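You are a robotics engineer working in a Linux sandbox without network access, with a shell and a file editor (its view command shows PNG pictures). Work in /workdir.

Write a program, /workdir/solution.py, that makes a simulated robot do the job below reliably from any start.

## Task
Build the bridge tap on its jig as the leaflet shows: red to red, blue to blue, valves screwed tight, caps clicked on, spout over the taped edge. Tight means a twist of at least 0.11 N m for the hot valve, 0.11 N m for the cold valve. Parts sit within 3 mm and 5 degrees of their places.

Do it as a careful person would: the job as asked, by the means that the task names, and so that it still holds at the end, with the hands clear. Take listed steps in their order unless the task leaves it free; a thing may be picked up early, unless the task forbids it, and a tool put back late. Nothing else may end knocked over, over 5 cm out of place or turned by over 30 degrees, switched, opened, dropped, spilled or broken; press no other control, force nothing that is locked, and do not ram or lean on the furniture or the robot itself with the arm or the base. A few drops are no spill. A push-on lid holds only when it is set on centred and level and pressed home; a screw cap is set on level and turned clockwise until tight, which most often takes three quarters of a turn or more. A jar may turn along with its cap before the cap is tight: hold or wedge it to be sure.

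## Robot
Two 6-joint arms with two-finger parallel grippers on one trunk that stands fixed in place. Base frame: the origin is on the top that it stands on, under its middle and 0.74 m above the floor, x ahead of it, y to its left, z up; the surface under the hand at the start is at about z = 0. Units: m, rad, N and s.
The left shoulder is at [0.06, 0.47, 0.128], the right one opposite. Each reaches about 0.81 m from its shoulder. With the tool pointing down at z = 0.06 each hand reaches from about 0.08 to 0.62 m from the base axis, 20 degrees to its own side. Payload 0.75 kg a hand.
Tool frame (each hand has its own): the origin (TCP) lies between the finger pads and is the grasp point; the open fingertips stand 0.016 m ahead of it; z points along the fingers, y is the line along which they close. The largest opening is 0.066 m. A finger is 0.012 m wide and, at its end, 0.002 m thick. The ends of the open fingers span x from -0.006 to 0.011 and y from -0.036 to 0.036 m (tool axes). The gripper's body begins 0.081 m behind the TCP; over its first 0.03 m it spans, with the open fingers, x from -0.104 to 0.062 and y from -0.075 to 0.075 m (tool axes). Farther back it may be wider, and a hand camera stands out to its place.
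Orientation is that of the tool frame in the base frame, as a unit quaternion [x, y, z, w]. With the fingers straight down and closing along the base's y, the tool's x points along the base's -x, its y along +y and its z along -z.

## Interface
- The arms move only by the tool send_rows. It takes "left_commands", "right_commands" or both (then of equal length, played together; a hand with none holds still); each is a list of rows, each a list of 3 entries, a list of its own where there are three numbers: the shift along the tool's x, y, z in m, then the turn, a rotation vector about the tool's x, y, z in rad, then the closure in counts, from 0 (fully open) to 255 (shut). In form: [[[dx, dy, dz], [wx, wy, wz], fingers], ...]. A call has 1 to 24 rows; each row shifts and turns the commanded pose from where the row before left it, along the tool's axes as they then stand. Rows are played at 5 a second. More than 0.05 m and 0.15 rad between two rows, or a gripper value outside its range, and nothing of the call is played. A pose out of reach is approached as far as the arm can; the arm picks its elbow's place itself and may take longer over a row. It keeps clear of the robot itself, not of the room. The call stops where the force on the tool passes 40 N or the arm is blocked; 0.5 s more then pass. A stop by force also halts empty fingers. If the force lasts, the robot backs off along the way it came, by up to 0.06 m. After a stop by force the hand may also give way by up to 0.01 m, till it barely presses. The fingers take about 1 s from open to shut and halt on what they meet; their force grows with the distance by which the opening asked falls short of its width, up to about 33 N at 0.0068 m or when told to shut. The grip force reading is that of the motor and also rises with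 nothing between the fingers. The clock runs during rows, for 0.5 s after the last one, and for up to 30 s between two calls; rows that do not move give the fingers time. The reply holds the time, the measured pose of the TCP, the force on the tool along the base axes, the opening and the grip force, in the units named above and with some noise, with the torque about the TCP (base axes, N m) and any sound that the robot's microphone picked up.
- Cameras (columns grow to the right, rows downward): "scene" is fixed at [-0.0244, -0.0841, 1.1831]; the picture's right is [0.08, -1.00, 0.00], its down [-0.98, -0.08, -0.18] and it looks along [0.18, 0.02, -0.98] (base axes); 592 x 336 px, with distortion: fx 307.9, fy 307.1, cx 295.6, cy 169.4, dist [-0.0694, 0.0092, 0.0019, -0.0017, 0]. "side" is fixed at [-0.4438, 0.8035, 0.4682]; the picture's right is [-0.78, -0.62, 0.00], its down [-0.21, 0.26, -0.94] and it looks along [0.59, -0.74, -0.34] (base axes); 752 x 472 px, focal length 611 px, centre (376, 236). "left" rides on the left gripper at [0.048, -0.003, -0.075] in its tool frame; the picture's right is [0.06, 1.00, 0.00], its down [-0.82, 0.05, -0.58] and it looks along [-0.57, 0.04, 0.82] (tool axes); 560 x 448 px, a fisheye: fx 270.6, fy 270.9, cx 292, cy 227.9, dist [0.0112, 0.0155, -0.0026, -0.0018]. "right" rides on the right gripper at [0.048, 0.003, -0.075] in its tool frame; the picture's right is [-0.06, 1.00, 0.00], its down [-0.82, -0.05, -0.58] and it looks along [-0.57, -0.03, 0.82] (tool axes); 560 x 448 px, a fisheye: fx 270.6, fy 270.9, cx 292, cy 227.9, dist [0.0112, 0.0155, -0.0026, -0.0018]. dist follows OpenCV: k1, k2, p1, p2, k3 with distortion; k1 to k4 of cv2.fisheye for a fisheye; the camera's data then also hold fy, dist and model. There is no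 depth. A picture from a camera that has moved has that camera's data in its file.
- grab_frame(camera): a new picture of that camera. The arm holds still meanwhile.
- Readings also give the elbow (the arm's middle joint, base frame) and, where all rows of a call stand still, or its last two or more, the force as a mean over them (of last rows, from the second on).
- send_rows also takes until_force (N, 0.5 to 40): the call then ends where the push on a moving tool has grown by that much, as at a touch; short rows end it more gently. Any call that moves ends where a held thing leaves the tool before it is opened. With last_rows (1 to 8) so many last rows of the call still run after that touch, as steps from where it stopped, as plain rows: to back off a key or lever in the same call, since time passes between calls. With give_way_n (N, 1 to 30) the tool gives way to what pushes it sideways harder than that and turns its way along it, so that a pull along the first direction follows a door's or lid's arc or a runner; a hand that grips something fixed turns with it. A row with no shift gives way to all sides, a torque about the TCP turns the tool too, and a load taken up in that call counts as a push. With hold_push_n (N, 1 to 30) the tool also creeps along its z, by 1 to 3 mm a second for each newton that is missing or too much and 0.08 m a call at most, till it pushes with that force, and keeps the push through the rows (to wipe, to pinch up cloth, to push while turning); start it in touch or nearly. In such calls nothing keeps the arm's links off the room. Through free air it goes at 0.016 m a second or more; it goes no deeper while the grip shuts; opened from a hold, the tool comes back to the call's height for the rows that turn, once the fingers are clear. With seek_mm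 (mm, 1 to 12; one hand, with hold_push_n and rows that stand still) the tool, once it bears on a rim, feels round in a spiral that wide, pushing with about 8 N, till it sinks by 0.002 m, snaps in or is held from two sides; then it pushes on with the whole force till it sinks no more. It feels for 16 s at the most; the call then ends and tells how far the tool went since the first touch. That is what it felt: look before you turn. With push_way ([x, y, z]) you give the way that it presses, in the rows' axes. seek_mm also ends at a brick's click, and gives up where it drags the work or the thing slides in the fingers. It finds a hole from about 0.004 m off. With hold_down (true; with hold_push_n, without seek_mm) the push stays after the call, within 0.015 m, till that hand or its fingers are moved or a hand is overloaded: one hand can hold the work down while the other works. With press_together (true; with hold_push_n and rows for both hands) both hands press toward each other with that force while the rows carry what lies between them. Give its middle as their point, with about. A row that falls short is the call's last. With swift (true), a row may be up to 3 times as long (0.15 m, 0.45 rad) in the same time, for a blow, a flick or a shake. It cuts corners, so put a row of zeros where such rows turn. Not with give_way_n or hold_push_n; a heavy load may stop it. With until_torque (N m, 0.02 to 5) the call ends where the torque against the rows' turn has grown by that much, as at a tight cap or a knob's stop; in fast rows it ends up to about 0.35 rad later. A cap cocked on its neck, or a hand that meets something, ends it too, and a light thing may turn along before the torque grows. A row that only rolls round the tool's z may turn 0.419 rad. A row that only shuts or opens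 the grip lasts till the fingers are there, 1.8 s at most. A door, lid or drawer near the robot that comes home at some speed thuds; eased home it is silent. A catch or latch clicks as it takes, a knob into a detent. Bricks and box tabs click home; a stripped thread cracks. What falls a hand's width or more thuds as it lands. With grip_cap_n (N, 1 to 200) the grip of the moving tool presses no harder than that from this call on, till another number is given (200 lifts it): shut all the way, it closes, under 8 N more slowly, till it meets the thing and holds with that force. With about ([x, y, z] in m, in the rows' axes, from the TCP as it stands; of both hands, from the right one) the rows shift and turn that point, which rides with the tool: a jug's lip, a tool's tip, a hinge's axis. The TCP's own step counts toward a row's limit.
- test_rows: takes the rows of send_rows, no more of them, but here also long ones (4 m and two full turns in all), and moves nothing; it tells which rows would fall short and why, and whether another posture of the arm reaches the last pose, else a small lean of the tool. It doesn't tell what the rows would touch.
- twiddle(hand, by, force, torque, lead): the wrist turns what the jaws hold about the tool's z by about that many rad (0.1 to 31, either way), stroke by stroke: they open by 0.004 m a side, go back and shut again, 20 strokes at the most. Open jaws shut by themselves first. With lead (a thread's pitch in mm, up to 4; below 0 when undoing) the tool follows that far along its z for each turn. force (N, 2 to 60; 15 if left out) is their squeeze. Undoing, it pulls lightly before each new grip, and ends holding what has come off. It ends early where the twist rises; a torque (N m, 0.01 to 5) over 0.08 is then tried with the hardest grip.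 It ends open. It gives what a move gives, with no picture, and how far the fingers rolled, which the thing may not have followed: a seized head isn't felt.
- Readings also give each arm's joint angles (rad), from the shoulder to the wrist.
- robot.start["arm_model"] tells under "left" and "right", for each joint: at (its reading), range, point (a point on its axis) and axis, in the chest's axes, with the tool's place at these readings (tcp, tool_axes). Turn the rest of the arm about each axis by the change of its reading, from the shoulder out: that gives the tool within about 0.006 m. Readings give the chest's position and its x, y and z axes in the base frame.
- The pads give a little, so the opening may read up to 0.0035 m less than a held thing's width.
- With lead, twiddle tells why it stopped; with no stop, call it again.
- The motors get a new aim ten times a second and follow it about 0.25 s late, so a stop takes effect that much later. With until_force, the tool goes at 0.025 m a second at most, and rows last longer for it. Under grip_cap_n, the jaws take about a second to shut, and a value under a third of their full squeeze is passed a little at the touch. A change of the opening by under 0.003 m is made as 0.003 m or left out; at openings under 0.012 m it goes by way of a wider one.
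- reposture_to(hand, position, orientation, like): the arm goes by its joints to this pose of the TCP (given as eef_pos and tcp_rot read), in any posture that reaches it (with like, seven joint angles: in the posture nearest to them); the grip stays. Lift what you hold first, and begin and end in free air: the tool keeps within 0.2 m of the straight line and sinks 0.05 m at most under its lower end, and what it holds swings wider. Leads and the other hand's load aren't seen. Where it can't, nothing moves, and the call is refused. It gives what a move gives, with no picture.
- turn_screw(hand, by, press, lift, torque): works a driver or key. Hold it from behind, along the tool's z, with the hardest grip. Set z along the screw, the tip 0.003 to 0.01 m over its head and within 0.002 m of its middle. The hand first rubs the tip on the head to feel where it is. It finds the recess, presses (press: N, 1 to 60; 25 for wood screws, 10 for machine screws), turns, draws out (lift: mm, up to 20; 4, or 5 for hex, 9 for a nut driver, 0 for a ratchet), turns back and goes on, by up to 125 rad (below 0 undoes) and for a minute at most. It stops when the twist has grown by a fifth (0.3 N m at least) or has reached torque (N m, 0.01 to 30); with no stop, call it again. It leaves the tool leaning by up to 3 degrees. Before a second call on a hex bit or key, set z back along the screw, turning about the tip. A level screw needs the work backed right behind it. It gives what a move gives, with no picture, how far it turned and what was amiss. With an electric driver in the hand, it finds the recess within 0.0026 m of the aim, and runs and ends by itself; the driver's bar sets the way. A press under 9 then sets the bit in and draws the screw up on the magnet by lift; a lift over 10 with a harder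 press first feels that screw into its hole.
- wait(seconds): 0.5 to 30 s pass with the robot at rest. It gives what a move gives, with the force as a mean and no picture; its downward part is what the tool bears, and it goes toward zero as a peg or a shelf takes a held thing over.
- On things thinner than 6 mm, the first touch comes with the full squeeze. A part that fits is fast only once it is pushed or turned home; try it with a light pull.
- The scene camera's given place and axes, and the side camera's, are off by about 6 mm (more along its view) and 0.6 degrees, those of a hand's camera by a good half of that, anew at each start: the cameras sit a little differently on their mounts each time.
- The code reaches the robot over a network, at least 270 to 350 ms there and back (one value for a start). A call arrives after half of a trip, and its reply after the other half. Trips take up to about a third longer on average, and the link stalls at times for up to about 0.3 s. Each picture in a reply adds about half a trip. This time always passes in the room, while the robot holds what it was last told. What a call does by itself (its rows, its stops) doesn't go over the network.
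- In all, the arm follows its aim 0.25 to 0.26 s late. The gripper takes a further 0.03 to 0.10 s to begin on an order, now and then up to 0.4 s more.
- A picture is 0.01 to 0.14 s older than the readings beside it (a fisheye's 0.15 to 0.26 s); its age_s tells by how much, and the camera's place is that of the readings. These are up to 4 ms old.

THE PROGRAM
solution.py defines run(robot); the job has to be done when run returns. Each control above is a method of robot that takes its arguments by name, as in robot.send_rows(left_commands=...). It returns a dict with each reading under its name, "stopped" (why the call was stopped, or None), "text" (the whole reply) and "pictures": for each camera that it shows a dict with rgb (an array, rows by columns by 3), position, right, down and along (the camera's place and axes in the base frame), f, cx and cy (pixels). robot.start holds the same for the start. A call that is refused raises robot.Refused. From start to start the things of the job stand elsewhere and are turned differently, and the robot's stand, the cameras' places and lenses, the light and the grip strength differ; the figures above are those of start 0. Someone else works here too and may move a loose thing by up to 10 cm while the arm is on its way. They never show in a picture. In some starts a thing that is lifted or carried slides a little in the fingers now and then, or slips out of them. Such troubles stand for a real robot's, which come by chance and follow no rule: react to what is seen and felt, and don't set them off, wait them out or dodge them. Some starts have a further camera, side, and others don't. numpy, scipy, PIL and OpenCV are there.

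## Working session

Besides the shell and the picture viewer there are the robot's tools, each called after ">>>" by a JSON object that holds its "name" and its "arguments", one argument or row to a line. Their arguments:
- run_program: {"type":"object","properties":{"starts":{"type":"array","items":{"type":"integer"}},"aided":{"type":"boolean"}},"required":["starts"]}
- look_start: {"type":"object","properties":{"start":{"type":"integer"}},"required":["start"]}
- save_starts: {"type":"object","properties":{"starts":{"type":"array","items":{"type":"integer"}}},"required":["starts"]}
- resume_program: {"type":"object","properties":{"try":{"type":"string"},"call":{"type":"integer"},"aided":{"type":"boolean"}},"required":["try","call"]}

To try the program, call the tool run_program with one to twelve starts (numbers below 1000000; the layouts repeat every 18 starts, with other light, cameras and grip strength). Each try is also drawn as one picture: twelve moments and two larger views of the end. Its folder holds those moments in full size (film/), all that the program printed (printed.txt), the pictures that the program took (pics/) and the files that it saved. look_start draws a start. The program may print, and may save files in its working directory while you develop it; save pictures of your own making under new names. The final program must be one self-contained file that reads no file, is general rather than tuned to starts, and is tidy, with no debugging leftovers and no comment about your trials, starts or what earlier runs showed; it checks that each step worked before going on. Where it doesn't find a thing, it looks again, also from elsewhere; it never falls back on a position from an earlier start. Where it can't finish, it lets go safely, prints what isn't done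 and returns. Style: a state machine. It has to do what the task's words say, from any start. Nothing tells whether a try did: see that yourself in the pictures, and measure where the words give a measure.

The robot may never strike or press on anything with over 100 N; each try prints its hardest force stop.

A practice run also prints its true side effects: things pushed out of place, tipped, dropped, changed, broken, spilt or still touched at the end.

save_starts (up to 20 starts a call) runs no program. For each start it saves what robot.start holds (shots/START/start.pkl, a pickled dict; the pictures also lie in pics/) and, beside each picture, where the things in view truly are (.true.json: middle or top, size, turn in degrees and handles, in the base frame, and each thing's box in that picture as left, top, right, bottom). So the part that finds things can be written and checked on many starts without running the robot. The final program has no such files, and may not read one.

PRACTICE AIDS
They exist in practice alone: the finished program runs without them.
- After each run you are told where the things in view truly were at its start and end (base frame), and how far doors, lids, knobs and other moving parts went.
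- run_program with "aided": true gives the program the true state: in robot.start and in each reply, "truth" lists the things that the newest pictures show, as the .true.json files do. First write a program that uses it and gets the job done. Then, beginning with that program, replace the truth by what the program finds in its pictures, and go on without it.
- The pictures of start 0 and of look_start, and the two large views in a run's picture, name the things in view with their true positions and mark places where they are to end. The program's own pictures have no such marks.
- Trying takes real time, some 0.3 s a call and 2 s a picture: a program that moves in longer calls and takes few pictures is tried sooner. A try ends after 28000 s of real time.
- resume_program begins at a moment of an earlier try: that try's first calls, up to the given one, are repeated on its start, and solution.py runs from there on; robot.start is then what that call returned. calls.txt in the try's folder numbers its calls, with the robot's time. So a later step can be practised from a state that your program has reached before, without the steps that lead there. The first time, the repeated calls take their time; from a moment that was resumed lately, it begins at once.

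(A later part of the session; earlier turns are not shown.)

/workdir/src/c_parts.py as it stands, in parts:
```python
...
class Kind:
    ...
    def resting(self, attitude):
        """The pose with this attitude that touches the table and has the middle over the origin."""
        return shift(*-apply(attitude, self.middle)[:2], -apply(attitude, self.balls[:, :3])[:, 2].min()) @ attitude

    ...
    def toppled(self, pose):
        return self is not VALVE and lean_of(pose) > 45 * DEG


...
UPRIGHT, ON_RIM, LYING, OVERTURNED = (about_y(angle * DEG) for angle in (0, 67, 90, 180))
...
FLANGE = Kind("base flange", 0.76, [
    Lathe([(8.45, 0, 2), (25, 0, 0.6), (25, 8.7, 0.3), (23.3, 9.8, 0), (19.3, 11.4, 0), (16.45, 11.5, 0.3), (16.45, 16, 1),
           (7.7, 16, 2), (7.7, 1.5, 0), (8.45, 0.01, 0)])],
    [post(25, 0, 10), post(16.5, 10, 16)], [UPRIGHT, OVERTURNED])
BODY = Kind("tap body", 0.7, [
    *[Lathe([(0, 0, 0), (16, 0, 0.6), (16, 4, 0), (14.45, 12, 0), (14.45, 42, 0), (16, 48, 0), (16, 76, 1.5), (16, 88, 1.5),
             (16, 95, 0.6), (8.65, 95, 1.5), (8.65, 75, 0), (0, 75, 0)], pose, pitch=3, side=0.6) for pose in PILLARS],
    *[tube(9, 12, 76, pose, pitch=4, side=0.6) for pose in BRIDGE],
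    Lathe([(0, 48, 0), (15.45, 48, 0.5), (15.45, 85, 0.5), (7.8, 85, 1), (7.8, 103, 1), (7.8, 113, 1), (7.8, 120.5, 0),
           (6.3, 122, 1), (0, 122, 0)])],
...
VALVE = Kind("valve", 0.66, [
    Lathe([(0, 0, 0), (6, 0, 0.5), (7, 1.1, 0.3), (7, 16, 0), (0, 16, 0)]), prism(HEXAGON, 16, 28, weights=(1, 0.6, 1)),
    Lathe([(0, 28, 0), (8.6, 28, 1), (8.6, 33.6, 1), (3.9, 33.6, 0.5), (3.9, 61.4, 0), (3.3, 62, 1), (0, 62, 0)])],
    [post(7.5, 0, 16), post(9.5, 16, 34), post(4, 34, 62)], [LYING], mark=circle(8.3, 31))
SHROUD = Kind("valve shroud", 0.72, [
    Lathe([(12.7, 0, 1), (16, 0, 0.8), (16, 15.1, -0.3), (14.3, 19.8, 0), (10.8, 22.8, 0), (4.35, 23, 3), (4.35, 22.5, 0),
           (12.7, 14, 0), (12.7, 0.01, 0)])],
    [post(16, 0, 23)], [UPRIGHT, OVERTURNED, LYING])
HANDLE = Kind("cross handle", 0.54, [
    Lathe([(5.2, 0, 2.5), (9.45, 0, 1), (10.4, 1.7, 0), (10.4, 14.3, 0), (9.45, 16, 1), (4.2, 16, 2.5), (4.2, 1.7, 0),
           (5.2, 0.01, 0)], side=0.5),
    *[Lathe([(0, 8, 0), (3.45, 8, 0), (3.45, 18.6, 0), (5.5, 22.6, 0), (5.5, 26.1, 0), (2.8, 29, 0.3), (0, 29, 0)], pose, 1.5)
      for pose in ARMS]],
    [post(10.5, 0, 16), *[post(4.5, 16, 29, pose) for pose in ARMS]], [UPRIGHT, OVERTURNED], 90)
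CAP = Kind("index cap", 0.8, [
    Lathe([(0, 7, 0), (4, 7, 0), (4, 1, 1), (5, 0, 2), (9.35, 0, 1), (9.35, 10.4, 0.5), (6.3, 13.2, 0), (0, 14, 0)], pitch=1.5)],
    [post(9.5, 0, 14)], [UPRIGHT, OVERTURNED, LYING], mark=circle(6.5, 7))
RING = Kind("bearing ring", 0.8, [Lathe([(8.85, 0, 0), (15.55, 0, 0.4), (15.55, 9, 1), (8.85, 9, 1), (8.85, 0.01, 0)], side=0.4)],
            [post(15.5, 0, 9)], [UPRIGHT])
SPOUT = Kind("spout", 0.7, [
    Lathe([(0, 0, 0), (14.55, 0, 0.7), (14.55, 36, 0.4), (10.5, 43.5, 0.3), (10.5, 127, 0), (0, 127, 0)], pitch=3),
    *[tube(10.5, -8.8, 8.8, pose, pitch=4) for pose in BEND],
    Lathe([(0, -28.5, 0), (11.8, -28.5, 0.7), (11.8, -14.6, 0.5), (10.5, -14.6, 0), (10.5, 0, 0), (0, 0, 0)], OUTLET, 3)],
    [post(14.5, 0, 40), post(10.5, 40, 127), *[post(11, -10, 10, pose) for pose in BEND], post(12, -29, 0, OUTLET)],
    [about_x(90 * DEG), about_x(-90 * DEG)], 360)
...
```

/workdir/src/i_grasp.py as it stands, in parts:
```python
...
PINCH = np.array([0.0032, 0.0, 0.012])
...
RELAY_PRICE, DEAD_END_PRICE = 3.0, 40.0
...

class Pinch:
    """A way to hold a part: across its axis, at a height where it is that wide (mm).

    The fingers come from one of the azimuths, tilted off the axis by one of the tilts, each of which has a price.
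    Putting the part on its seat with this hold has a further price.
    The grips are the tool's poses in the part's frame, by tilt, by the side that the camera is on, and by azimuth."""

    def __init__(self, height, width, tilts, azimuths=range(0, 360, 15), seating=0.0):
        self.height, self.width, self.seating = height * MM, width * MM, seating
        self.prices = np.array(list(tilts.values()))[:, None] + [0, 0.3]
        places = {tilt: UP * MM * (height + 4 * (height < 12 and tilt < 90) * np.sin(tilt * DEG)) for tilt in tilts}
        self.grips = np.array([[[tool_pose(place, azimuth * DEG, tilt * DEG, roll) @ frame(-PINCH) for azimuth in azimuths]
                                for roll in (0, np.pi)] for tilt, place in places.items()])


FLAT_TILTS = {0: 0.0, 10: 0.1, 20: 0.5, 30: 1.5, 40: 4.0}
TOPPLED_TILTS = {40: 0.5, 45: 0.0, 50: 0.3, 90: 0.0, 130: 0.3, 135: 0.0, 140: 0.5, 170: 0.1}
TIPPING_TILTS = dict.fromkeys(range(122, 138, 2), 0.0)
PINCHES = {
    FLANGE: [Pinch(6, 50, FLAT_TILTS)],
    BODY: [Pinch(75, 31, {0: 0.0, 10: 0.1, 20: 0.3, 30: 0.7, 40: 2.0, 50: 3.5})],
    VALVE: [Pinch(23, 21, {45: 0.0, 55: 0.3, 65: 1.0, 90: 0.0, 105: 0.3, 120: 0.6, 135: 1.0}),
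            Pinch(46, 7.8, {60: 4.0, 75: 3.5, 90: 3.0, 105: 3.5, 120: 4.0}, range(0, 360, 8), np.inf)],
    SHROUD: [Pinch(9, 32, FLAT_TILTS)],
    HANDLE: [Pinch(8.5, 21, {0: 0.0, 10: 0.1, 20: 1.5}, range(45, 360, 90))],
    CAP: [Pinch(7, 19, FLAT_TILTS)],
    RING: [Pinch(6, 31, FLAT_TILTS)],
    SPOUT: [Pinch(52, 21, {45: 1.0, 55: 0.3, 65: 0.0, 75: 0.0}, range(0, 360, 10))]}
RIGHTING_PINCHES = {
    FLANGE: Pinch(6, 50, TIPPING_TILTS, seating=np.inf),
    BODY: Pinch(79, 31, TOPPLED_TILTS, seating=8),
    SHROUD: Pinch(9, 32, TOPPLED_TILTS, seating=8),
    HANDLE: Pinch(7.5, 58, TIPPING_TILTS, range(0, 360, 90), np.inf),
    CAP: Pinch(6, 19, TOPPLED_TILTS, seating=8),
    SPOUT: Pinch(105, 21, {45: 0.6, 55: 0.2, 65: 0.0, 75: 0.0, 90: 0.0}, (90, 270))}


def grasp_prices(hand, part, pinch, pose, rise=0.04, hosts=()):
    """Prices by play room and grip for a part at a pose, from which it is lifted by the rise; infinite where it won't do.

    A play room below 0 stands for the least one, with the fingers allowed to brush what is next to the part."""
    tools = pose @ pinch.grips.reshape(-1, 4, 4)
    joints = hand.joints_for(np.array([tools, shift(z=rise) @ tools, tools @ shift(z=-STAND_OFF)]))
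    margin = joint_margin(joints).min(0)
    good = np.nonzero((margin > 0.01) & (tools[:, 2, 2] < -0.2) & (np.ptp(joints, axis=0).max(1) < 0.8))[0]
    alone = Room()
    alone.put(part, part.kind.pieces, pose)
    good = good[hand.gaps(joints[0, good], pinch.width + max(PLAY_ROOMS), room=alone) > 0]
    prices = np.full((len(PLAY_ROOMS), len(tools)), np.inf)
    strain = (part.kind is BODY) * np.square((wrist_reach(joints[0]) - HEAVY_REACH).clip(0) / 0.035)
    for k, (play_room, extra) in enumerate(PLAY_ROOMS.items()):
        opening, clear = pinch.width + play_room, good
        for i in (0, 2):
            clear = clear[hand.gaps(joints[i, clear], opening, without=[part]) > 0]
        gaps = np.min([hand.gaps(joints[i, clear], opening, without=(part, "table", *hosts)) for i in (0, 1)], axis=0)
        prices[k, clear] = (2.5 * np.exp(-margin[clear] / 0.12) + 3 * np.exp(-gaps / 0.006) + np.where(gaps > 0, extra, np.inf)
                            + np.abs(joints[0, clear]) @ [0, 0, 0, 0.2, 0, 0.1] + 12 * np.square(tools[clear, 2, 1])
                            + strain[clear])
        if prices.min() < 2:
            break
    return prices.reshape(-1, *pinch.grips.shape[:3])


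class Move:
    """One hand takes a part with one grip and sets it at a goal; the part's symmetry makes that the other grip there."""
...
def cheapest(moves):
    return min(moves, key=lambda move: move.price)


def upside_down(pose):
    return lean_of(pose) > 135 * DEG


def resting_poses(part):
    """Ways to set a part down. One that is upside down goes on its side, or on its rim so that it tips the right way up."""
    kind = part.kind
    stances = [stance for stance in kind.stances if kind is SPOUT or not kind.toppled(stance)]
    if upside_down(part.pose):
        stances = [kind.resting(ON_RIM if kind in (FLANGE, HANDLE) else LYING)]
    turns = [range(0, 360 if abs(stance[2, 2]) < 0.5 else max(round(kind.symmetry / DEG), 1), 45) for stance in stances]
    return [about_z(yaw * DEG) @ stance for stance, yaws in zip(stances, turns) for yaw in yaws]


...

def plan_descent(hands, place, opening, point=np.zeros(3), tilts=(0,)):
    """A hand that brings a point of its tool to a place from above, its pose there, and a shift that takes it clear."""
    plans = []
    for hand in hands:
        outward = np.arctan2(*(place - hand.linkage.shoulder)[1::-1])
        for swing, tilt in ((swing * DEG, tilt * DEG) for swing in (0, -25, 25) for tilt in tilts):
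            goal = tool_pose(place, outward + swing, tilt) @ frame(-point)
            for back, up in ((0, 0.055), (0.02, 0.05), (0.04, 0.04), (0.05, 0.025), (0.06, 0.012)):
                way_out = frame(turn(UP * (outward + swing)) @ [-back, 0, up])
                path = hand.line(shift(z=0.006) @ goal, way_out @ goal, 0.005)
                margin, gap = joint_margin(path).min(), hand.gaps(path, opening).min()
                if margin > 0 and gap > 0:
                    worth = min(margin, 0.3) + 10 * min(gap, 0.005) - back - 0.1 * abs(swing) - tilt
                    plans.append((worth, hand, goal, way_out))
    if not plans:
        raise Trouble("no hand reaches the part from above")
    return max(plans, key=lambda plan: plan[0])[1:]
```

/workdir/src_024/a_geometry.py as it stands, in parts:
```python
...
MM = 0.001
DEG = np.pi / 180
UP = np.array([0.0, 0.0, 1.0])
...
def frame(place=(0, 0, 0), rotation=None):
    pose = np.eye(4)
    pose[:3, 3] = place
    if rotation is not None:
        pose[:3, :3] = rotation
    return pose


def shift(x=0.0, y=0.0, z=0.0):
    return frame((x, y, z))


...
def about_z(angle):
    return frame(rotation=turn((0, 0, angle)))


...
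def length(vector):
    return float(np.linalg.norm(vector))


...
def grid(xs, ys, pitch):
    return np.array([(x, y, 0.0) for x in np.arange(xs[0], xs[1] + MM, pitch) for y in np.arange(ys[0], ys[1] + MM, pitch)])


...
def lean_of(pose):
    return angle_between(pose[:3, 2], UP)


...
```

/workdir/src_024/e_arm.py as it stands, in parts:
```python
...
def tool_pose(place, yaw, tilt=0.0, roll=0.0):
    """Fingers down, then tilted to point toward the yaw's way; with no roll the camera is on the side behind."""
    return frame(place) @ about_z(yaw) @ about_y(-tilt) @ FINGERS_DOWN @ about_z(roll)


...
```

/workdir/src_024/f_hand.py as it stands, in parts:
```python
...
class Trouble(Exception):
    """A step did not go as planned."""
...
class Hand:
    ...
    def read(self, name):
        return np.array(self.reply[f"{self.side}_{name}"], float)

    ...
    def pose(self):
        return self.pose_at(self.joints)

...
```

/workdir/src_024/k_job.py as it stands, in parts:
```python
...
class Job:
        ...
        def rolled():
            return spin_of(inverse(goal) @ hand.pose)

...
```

```bash
cd /workdir/dev; python3 - <<'EOF'
from sub import sub
s=open('/workdir/src/i_grasp.py').read()
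a=s.index('class Pinch:');b=s.index('def grasp_prices(')
s=s[:a]+'''class Pinch:
    """A way to hold a part: at a height on its axis, where it is that wide (mm).

    The fingers come from one of the azimuths, tilted off the axis by one of the tilts, each of which has a price.
    They close across the axis, unless they are rolled. Putting the part on its seat with this hold has a further price.
    The grips are the tool's poses in the part's frame, by tilt, by the side that the camera is on, and by azimuth."""

    def __init__(self, height, width, tilts, azimuths=range(0, 360, 15), seating=np.inf, roll=0):
        self.height, self.width, self.seating = height * MM, width * MM, seating
        self.prices = np.array(list(tilts.values()))[:, None] + [0, 0.3]
        places = {tilt: UP * MM * (height + 4 * (height < 12 and tilt < 60) * np.sin(tilt * DEG)) for tilt in tilts}
        self.grips = np.array([[[tool_pose(place, azimuth * DEG, tilt * DEG, (roll + side) * DEG) @ frame(-PINCH)
                                 for azimuth in azimuths] for side in (0, 180)] for tilt, place in places.items()])


FLAT_TILTS = {0: 0.0, 10: 0.1, 20: 0.5, 30: 1.5, 40: 4.0}
STEM_TILTS = {60: 4.0, 75: 3.5, 90: 3.0, 105: 3.5, 120: 4.0}
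RAISING_TILTS = {40: 0.5, 45: 0.0, 50: 0.3}
LAYING_TILTS = {130: 0.3, 135: 0.0, 140: 0.5}
TIPPING_TILTS = dict.fromkeys(range(122, 138, 2), 0.0)
ANY_TILTS = dict.fromkeys((0, 15, 30, 40, 48, 56, 75, 90, 105, 120, 135, 150, 165, 180), FETCH_PRICE)
ARM_TIPS, BETWEEN_ARMS = range(0, 360, 90), range(45, 360, 90)
PINCHES = {
    FLANGE: [Pinch(6, 50, FLAT_TILTS, seating=0)],
    BODY: [Pinch(75, 31, {0: 0.0, 10: 0.1, 20: 0.3, 30: 0.7, 40: 2.0, 50: 3.5}, seating=0)],
    VALVE: [Pinch(23, 21, {45: 0.0, 55: 0.3, 65: 1.0, 90: 0.0, 105: 0.3, 120: 0.6, 135: 1.0}, seating=0),
            Pinch(46, 7.8, STEM_TILTS, range(0, 360, 8))],
    SHROUD: [Pinch(9, 32, FLAT_TILTS, seating=0)],
    HANDLE: [Pinch(8.5, 21, {0: 0.0, 10: 0.1, 20: 1.5}, BETWEEN_ARMS, 0)],
    CAP: [Pinch(7, 19, FLAT_TILTS, seating=0)],
    RING: [Pinch(6, 31, FLAT_TILTS, seating=0)],
    SPOUT: [Pinch(52, 21, {45: 1.0, 55: 0.3, 65: 0.0, 75: 0.0}, range(0, 360, 10), 0)]}
RAISING_PINCHES = {
    BODY: [Pinch(79, 31, RAISING_TILTS, seating=8)],
    SHROUD: [Pinch(9, 32, RAISING_TILTS, seating=8)],
    CAP: [Pinch(6, 19, RAISING_TILTS, seating=8)],
    SPOUT: [Pinch(105, 21, {45: 0.6, 55: 0.2, 65: 0.0, 75: 0.0, 90: 0.0}, (90, 270), 0)]}
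TIPPING_PINCHES = {
    FLANGE: [Pinch(6, 50, TIPPING_TILTS)],
    SHROUD: [Pinch(9, 32, LAYING_TILTS)],
    HANDLE: [Pinch(7.5, 58, TIPPING_TILTS, ARM_TIPS)],
    CAP: [Pinch(6, 19, LAYING_TILTS)]}
FETCHING_PINCHES = {
    FLANGE: [Pinch(6, 50, ANY_TILTS)],
    VALVE: [Pinch(height, width, ANY_TILTS, range(0, 360, 8)) for height, width in ((8, 14), (23, 21), (41, 7.8), (53, 7.8))],
    SHROUD: [Pinch(9, 32, ANY_TILTS)],
    HANDLE: [Pinch(8.5, 21, ANY_TILTS, BETWEEN_ARMS), Pinch(7.5, 58, ANY_TILTS, ARM_TIPS)],
    CAP: [Pinch(6, 19, ANY_TILTS), Pinch(7, 14, {90: FETCH_PRICE + 2}, roll=90)],
    RING: [Pinch(6, 31, ANY_TILTS)]}


'''+s[b:]
a=s.index('def resting_poses(part):');b=s.index('def plan_descent(')
s=s[:a]+'''def useful_pinches(kind, pose):
    """The pinches with which a part that rests at a pose gets nearer to its seat."""
    return TIPPING_PINCHES[kind] if upside_down(pose) else PINCHES[kind] + RAISING_PINCHES.get(kind, []) * kind.toppled(pose)


def better_stances(part):
    """How a part is best set down. One that is upside down goes on its side, or on its rim so that it tips over."""
    kind = part.kind
    if upside_down(part.pose):
        return [kind.resting(ON_RIM if kind in (FLANGE, HANDLE) else LYING)]
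    return [stance for stance in kind.stances if kind is SPOUT or not kind.toppled(stance)]


def like_stances(part):
    return [stance for stance in part.kind.stances if abs(lean_of(stance) - lean_of(part.pose)) < 45 * DEG]


def free_spots(room, part, stances):
    """Poses on the table with room all round, those between the arms first."""
    rests = [about_z(yaw * DEG) @ stance for stance in stances
             for yaw in range(0, 360 if abs(stance[2, 2]) < 0.5 else max(round(part.kind.symmetry / DEG), 1), 45)]
    poses = np.array([frame(spot) @ rest for spot in grid((0.1, 0.52), (-0.35, 0.35), 0.035) for rest in rests]).reshape(-1, 4, 4)
    points = part.kind.balls[:, :3] @ poses[:, :3, :3].transpose(0, 2, 1) + poses[:, None, :3, 3]
    gaps = room.gaps(np.dstack([points, np.zeros(points.shape[:2])]), (part, "table"))
    far = np.hypot(poses[:, 0, 3] - 0.06, np.abs(poses[:, 1, 3]) + 0.47)
    return [poses[i] for i in np.argsort(far - 2 * gaps) if gaps[i] > (0.045 if upside_down(part.pose) else 0.022)]


def over(pose, seat, reach=0.012):
    return length(pose[:2, 3] - seat[:2, 3]) < reach


def lowest(table):
    return min(((prices.min((0, 3)) + pinch.prices).min() for (_, pinch), prices in table.items()), default=np.inf)


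class Planner:
    """Finds the next move for a part: onto its seat, or else to a spot from which it gets there more easily.

    A part that is hemmed in, or lies the wrong way round, is first fetched into the open as it lies.
    Tables hold the prices by hand and pinch; the shunned pairs of these have failed before."""

    def __init__(self, hands, part, seat, entry, hosts, shunned):
        self.hands, self.part, self.seat, self.shunned = hands, part, seat, shunned
        self.near = hosts if over(part.pose, seat) else ()
        pinches = PINCHES[part.kind] + RAISING_PINCHES.get(part.kind, []) * part.kind.toppled(part.pose)
        self.seating = {(hand, pinch): grasp_prices(hand, part, pinch, seat, entry + 0.03, hosts) + pinch.seating
                        for hand in hands for pinch in pinches if np.isfinite(pinch.seating)}

    def taking(self, pinches, rise):
        return {(hand, pinch): grasp_prices(hand, self.part, pinch, self.part.pose, rise, self.near)
                + SHUN_PRICE * self.shunned.count((hand, pinch)) for hand in self.hands for pinch in pinches}

    def onto_seat(self, table):
        return [Move(self.part.kind, *way, table[way], self.seating[way], self.seat) for way in self.seating if way in table]

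    def onward(self, spot):
        """The price of going on from a spot; a part on its rim tips upright there."""
        kind = self.part.kind
        spot = shift(*spot[:2, 3]) if kind in (FLANGE, HANDLE) and not upside_down(spot) and kind.toppled(spot) else spot
        there = {(hand, pinch): grasp_prices(hand, self.part, pinch, spot)
                 for hand in self.hands for pinch in useful_pinches(kind, spot)}
        if kind.toppled(spot) and kind is not SPOUT:
            return lowest(there) + lowest(self.seating)
        return min(move.price for move in self.onto_seat(there))

    def by_way_of(self, stances, pinches, rise, best):
        """The best move so far, or a cheaper one that sets the part down on a free spot."""
        part, taking = self.part, self.taking(pinches, rise)
        least = RELAY_PRICE + lowest(taking) + lowest(self.seating)
        ways = [way for way, prices in taking.items() if lowest({way: prices}) < lowest(taking) + 8]
        for count, spot in enumerate(free_spots(self.hands[0].room, part, stances)[:400] if best.price > least + 1 else ()):
            move = cheapest(Move(part.kind, hand, pinch, taking[hand, pinch], grasp_prices(hand, part, pinch, spot), spot, rise)
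                            for hand, pinch in ways)
            move.price += RELAY_PRICE
            if move.price < best.price:
                move.price += min(self.onward(spot), DEAD_END_PRICE)
                best = cheapest([best, move])
            if best.price < least + 1.5 + 0.03 * count:
                break
        return best

    def next_move(self):
        part, kind = self.part, self.part.kind
        useful = useful_pinches(kind, part.pose)
        best = cheapest([NO_MOVE, *self.onto_seat(self.taking(useful, LIFT))])
        best = self.by_way_of(better_stances(part), useful, LIFT, best)
        best = self.by_way_of(like_stances(part), FETCHING_PINCHES.get(kind, []), LOW_LIFT, best)
        if best is NO_MOVE:
            raise Trouble(f"no hand can bring the {kind.name} to its place")
        return best


'''+s[b:]
open('/workdir/src/i_grasp.py','w').write(s)
EOF
sed -n '/^def grasp_prices/,/^def upside_down/p' ../src/i_grasp.py
```

```text
def grasp_prices(hand, part, pinch, pose, rise=0.04, hosts=()):
    """Prices by play room and grip for a part at a pose, from which it is lifted by the rise; infinite where it won't do.

    A play room below 0 stands for the least one, with the fingers allowed to brush what is next to the part."""
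    tools = pose @ pinch.grips.reshape(-1, 4, 4)
    joints = hand.joints_for(np.array([tools, shift(z=rise) @ tools, tools @ shift(z=-STAND_OFF)]))
    margin = joint_margin(joints).min(0)
    good = np.nonzero((margin > 0.01) & (tools[:, 2, 2] < -0.2) & (np.ptp(joints, axis=0).max(1) < 0.8))[0]
    alone = Room()
    alone.put(part, part.kind.pieces, pose)
    good = good[hand.gaps(joints[0, good], pinch.width + max(PLAY_ROOMS), room=alone) > 0]
    prices = np.full((len(PLAY_ROOMS), len(tools)), np.inf)
    strain = (part.kind is BODY) * np.square((wrist_reach(joints[0]) - HEAVY_REACH).clip(0) / 0.035)
    for k, (play_room, extra) in enumerate(PLAY_ROOMS.items()):
        opening, clear = pinch.width + play_room, good
        for i in (0, 2):
            clear = clear[hand.gaps(joints[i, clear], opening, without=[part]) > 0]
        gaps = np.min([hand.gaps(joints[i, clear], opening, without=(part, "table", *hosts)) for i in (0, 1)], axis=0)
        prices[k, clear] = (2.5 * np.exp(-margin[clear] / 0.12) + 3 * np.exp(-gaps / 0.006) + np.where(gaps > 0, extra, np.inf)
                            + np.abs(joints[0, clear]) @ [0, 0, 0, 0.2, 0, 0.1] + 12 * np.square(tools[clear, 2, 1])
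                            + strain[clear])
        if prices.min() < 2:
            break
    return prices.reshape(-1, *pinch.grips.shape[:3])


class Move:
    """One hand takes a part with one grip and sets it at a goal; the part's symmetry makes that the other grip there."""

    def __init__(self, hand, kind, pinch, taking, setting, goal, final=True):
        start, end = taking.min(0), setting.min(0)
        if kind.symmetry == 2 * np.pi:
            start = end = np.maximum(start, end)
        totals = start.min(2) + end.min(2) + pinch.prices
        index = np.unravel_index(totals.argmin(), totals.shape)
        first, last = (*index, start[index].argmin()), (*index, end[index].argmin())
        self.hand, self.pinch, self.goal, self.price, self.final = hand, pinch, goal, totals[index], final
        self.grip, self.goal_grip = pinch.grips[first], pinch.grips[last]
        self.opening, self.goal_opening = (pinch.width + max(list(PLAY_ROOMS)[prices[(slice(None), *at)].argmin()], 0.004)
                                           for prices, at in ((taking, first), (setting, last)))


def cheapest(moves):
    return min(moves, key=lambda move: move.price)


def upside_down(pose):
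```

```bash
cd /workdir && wc -l src/*.py && cat src/i_grasp.py
```

```text
   114 src/a_geometry.py
   152 src/b_shapes.py
   181 src/c_parts.py
   200 src/d_vision.py
   121 src/e_arm.py
   279 src/f_hand.py
    70 src/g_calibration.py
    68 src/h_sight.py
   223 src/i_grasp.py
   186 src/j_find.py
   621 src/k_job.py
  2215 total


# ---------------------------------------------------------------- choosing a hand, a grasp and a way

PINCH = np.array([0.0032, 0.0, 0.012])
FINGERTIP = np.array([0.0032, 0.0, 0.016])
PLAY_ROOMS = {0.015: 0.0, 0.008: 1.0, 0.004: 3.0, -0.003: 12.0}
STAND_OFF = 0.045
RELAY_PRICE, DEAD_END_PRICE = 3.0, 40.0
HEAVY_REACH = 0.47


class Pinch:
    """A way to hold a part: at a height on its axis, where it is that wide (mm).

    The fingers come from one of the azimuths, tilted off the axis by one of the tilts, each of which has a price.
    They close across the axis, unless they are rolled. Putting the part on its seat with this hold has a further price.
    The grips are the tool's poses in the part's frame, by tilt, by the side that the camera is on, and by azimuth."""

    def __init__(self, height, width, tilts, azimuths=range(0, 360, 15), seating=np.inf, roll=0):
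        self.height, self.width, self.seating = height * MM, width * MM, seating
        self.prices = np.array(list(tilts.values()))[:, None] + [0, 0.3]
        places = {tilt: UP * MM * (height + 4 * (height < 12 and tilt < 60) * np.sin(tilt * DEG)) for tilt in tilts}
        self.grips = np.array([[[tool_pose(place, azimuth * DEG, tilt * DEG, (roll + side) * DEG) @ frame(-PINCH)
                                 for azimuth in azimuths] for side in (0, 180)] for tilt, place in places.items()])


FLAT_TILTS = {0: 0.0, 10: 0.1, 20: 0.5, 30: 1.5, 40: 4.0}
STEM_TILTS = {60: 4.0, 75: 3.5, 90: 3.0, 105: 3.5, 120: 4.0}
RAISING_TILTS = {40: 0.5, 45: 0.0, 50: 0.3}
LAYING_TILTS = {130: 0.3, 135: 0.0, 140: 0.5}
TIPPING_TILTS = dict.fromkeys(range(122, 138, 2), 0.0)
ANY_TILTS = dict.fromkeys((0, 15, 30, 40, 48, 56, 75, 90, 105, 120, 135, 150, 165, 180), FETCH_PRICE)
ARM_TIPS, BETWEEN_ARMS = range(0, 360, 90), range(45, 360, 90)
PINCHES = {
    FLANGE: [Pinch(6, 50, FLAT_TILTS, seating=0)],
    BODY: [Pinch(75, 31, {0: 0.0, 10: 0.1, 20: 0.3, 30: 0.7, 40: 2.0, 50: 3.5}, seating=0)],
    VALVE: [Pinch(23, 21, {45: 0.0, 55: 0.3, 65: 1.0, 90: 0.0, 105: 0.3, 120: 0.6, 135: 1.0}, seating=0),
            Pinch(46, 7.8, STEM_TILTS, range(0, 360, 8))],
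    SHROUD: [Pinch(9, 32, FLAT_TILTS, seating=0)],
    HANDLE: [Pinch(8.5, 21, {0: 0.0, 10: 0.1, 20: 1.5}, BETWEEN_ARMS, 0)],
    CAP: [Pinch(7, 19, FLAT_TILTS, seating=0)],
    RING: [Pinch(6, 31, FLAT_TILTS, seating=0)],
    SPOUT: [Pinch(52, 21, {45: 1.0, 55: 0.3, 65: 0.0, 75: 0.0}, range(0, 360, 10), 0)]}
RAISING_PINCHES = {
    BODY: [Pinch(79, 31, RAISING_TILTS, seating=8)],
    SHROUD: [Pinch(9, 32, RAISING_TILTS, seating=8)],
    CAP: [Pinch(6, 19, RAISING_TILTS, seating=8)],
    SPOUT: [Pinch(105, 21, {45: 0.6, 55: 0.2, 65: 0.0, 75: 0.0, 90: 0.0}, (90, 270), 0)]}
TIPPING_PINCHES = {
    FLANGE: [Pinch(6, 50, TIPPING_TILTS)],
    SHROUD: [Pinch(9, 32, LAYING_TILTS)],
    HANDLE: [Pinch(7.5, 58, TIPPING_TILTS, ARM_TIPS)],
    CAP: [Pinch(6, 19, LAYING_TILTS)]}
FETCHING_PINCHES = {
    FLANGE: [Pinch(6, 50, ANY_TILTS)],
    VALVE: [Pinch(height, width, ANY_TILTS, range(0, 360, 8)) for height, width in ((8, 14), (23, 21), (41, 7.8), (53, 7.8))],
    SHROUD: [Pinch(9, 32, ANY_TILTS)],
    HANDLE: [Pinch(8.5, 21, ANY_TILTS, BETWEEN_ARMS), Pinch(7.5, 58, ANY_TILTS, ARM_TIPS)],
    CAP: [Pinch(6, 19, ANY_TILTS), Pinch(7, 14, {90: FETCH_PRICE + 2}, roll=90)],
    RING: [Pinch(6, 31, ANY_TILTS)]}


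def grasp_prices(hand, part, pinch, pose, rise=0.04, hosts=()):
    """Prices by play room and grip for a part at a pose, from which it is lifted by the rise; infinite where it won't do.

    A play room below 0 stands for the least one, with the fingers allowed to brush what is next to the part."""
    tools = pose @ pinch.grips.reshape(-1, 4, 4)
    joints = hand.joints_for(np.array([tools, shift(z=rise) @ tools, tools @ shift(z=-STAND_OFF)]))
    margin = joint_margin(joints).min(0)
    good = np.nonzero((margin > 0.01) & (tools[:, 2, 2] < -0.2) & (np.ptp(joints, axis=0).max(1) < 0.8))[0]
    alone = Room()
    alone.put(part, part.kind.pieces, pose)
    good = good[hand.gaps(joints[0, good], pinch.width + max(PLAY_ROOMS), room=alone) > 0]
    prices = np.full((len(PLAY_ROOMS), len(tools)), np.inf)
    strain = (part.kind is BODY) * np.square((wrist_reach(joints[0]) - HEAVY_REACH).clip(0) / 0.035)
    for k, (play_room, extra) in enumerate(PLAY_ROOMS.items()):
        opening, clear = pinch.width + play_room, good
        for i in (0, 2):
            clear = clear[hand.gaps(joints[i, clear], opening, without=[part]) > 0]
        gaps = np.min([hand.gaps(joints[i, clear], opening, without=(part, "table", *hosts)) for i in (0, 1)], axis=0)
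        prices[k, clear] = (2.5 * np.exp(-margin[clear] / 0.12) + 3 * np.exp(-gaps / 0.006) + np.where(gaps > 0, extra, np.inf)
                            + np.abs(joints[0, clear]) @ [0, 0, 0, 0.2, 0, 0.1] + 12 * np.square(tools[clear, 2, 1])
                            + strain[clear])
        if prices.min() < 2:
            break
    return prices.reshape(-1, *pinch.grips.shape[:3])


class Move:
    """One hand takes a part with one grip and sets it at a goal; the part's symmetry makes that the other grip there."""

    def __init__(self, hand, kind, pinch, taking, setting, goal, final=True):
        start, end = taking.min(0), setting.min(0)
        if kind.symmetry == 2 * np.pi:
            start = end = np.maximum(start, end)
        totals = start.min(2) + end.min(2) + pinch.prices
        index = np.unravel_index(totals.argmin(), totals.shape)
        first, last = (*index, start[index].argmin()), (*index, end[index].argmin())
        self.hand, self.pinch, self.goal, self.price, self.final = hand, pinch, goal, totals[index], final
        self.grip, self.goal_grip = pinch.grips[first], pinch.grips[last]
        self.opening, self.goal_opening = (pinch.width + max(list(PLAY_ROOMS)[prices[(slice(None), *at)].argmin()], 0.004)
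                                           for prices, at in ((taking, first), (setting, last)))


def cheapest(moves):
    return min(moves, key=lambda move: move.price)


def upside_down(pose):
    return lean_of(pose) > 135 * DEG


def useful_pinches(kind, pose):
    """The pinches with which a part that rests at a pose gets nearer to its seat."""
    return TIPPING_PINCHES[kind] if upside_down(pose) else PINCHES[kind] + RAISING_PINCHES.get(kind, []) * kind.toppled(pose)


def better_stances(part):
    """How a part is best set down. One that is upside down goes on its side, or on its rim so that it tips over."""
    kind = part.kind
    if upside_down(part.pose):
        return [kind.resting(ON_RIM if kind in (FLANGE, HANDLE) else LYING)]
    return [stance for stance in kind.stances if kind is SPOUT or not kind.toppled(stance)]


def like_stances(part):
    return [stance for stance in part.kind.stances if abs(lean_of(stance) - lean_of(part.pose)) < 45 * DEG]


def free_spots(room, part, stances):
    """Poses on the table with room all round, those between the arms first."""
    rests = [about_z(yaw * DEG) @ stance for stance in stances
             for yaw in range(0, 360 if abs(stance[2, 2]) < 0.5 else max(round(part.kind.symmetry / DEG), 1), 45)]
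    poses = np.array([frame(spot) @ rest for spot in grid((0.1, 0.52), (-0.35, 0.35), 0.035) for rest in rests]).reshape(-1, 4, 4)
    points = part.kind.balls[:, :3] @ poses[:, :3, :3].transpose(0, 2, 1) + poses[:, None, :3, 3]
    gaps = room.gaps(np.dstack([points, np.zeros(points.shape[:2])]), (part, "table"))
    far = np.hypot(poses[:, 0, 3] - 0.06, np.abs(poses[:, 1, 3]) + 0.47)
    return [poses[i] for i in np.argsort(far - 2 * gaps) if gaps[i] > (0.045 if upside_down(part.pose) else 0.022)]


def over(pose, seat, reach=0.012):
    return length(pose[:2, 3] - seat[:2, 3]) < reach


def lowest(table):
    return min(((prices.min((0, 3)) + pinch.prices).min() for (_, pinch), prices in table.items()), default=np.inf)


class Planner:
    """Finds the next move for a part: onto its seat, or else to a spot from which it gets there more easily.

    A part that is hemmed in, or lies the wrong way round, is first fetched into the open as it lies.
    Tables hold the prices by hand and pinch; the shunned pairs of these have failed before."""

    def __init__(self, hands, part, seat, entry, hosts, shunned):
        self.hands, self.part, self.seat, self.shunned = hands, part, seat, shunned
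        self.near = hosts if over(part.pose, seat) else ()
        pinches = PINCHES[part.kind] + RAISING_PINCHES.get(part.kind, []) * part.kind.toppled(part.pose)
        self.seating = {(hand, pinch): grasp_prices(hand, part, pinch, seat, entry + 0.03, hosts) + pinch.seating
                        for hand in hands for pinch in pinches if np.isfinite(pinch.seating)}

    def taking(self, pinches, rise):
        return {(hand, pinch): grasp_prices(hand, self.part, pinch, self.part.pose, rise, self.near)
                + SHUN_PRICE * self.shunned.count((hand, pinch)) for hand in self.hands for pinch in pinches}

    def onto_seat(self, table):
        return [Move(self.part.kind, *way, table[way], self.seating[way], self.seat) for way in self.seating if way in table]

    def onward(self, spot):
        """The price of going on from a spot; a part on its rim tips upright there."""
        kind = self.part.kind
        spot = shift(*spot[:2, 3]) if kind in (FLANGE, HANDLE) and not upside_down(spot) and kind.toppled(spot) else spot
        there = {(hand, pinch): grasp_prices(hand, self.part, pinch, spot)
                 for hand in self.hands for pinch in useful_pinches(kind, spot)}
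        if kind.toppled(spot) and kind is not SPOUT:
            return lowest(there) + lowest(self.seating)
        return min(move.price for move in self.onto_seat(there))

    def by_way_of(self, stances, pinches, rise, best):
        """The best move so far, or a cheaper one that sets the part down on a free spot."""
        part, taking = self.part, self.taking(pinches, rise)
        least = RELAY_PRICE + lowest(taking) + lowest(self.seating)
        ways = [way for way, prices in taking.items() if lowest({way: prices}) < lowest(taking) + 8]
        for count, spot in enumerate(free_spots(self.hands[0].room, part, stances)[:400] if best.price > least + 1 else ()):
            move = cheapest(Move(part.kind, hand, pinch, taking[hand, pinch], grasp_prices(hand, part, pinch, spot), spot, rise)
                            for hand, pinch in ways)
            move.price += RELAY_PRICE
            if move.price < best.price:
                move.price += min(self.onward(spot), DEAD_END_PRICE)
                best = cheapest([best, move])
            if best.price < least + 1.5 + 0.03 * count:
                break
        return best

    def next_move(self):
        part, kind = self.part, self.part.kind
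        useful = useful_pinches(kind, part.pose)
        best = cheapest([NO_MOVE, *self.onto_seat(self.taking(useful, LIFT))])
        best = self.by_way_of(better_stances(part), useful, LIFT, best)
        best = self.by_way_of(like_stances(part), FETCHING_PINCHES.get(kind, []), LOW_LIFT, best)
        if best is NO_MOVE:
            raise Trouble(f"no hand can bring the {kind.name} to its place")
        return best


def plan_descent(hands, place, opening, point=np.zeros(3), tilts=(0,)):
    """A hand that brings a point of its tool to a place from above, its pose there, and a shift that takes it clear."""
    plans = []
    for hand in hands:
        outward = np.arctan2(*(place - hand.linkage.shoulder)[1::-1])
        for swing, tilt in ((swing * DEG, tilt * DEG) for swing in (0, -25, 25) for tilt in tilts):
            goal = tool_pose(place, outward + swing, tilt) @ frame(-point)
            for back, up in ((0, 0.055), (0.02, 0.05), (0.04, 0.04), (0.05, 0.025), (0.06, 0.012)):
                way_out = frame(turn(UP * (outward + swing)) @ [-back, 0, up])
                path = hand.line(shift(z=0.006) @ goal, way_out @ goal, 0.005)
                margin, gap = joint_margin(path).min(), hand.gaps(path, opening).min()
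                if margin > 0 and gap > 0:
                    worth = min(margin, 0.3) + 10 * min(gap, 0.005) - back - 0.1 * abs(swing) - tilt
                    plans.append((worth, hand, goal, way_out))
    if not plans:
        raise Trouble("no hand reaches the part from above")
    return max(plans, key=lambda plan: plan[0])[1:]
```

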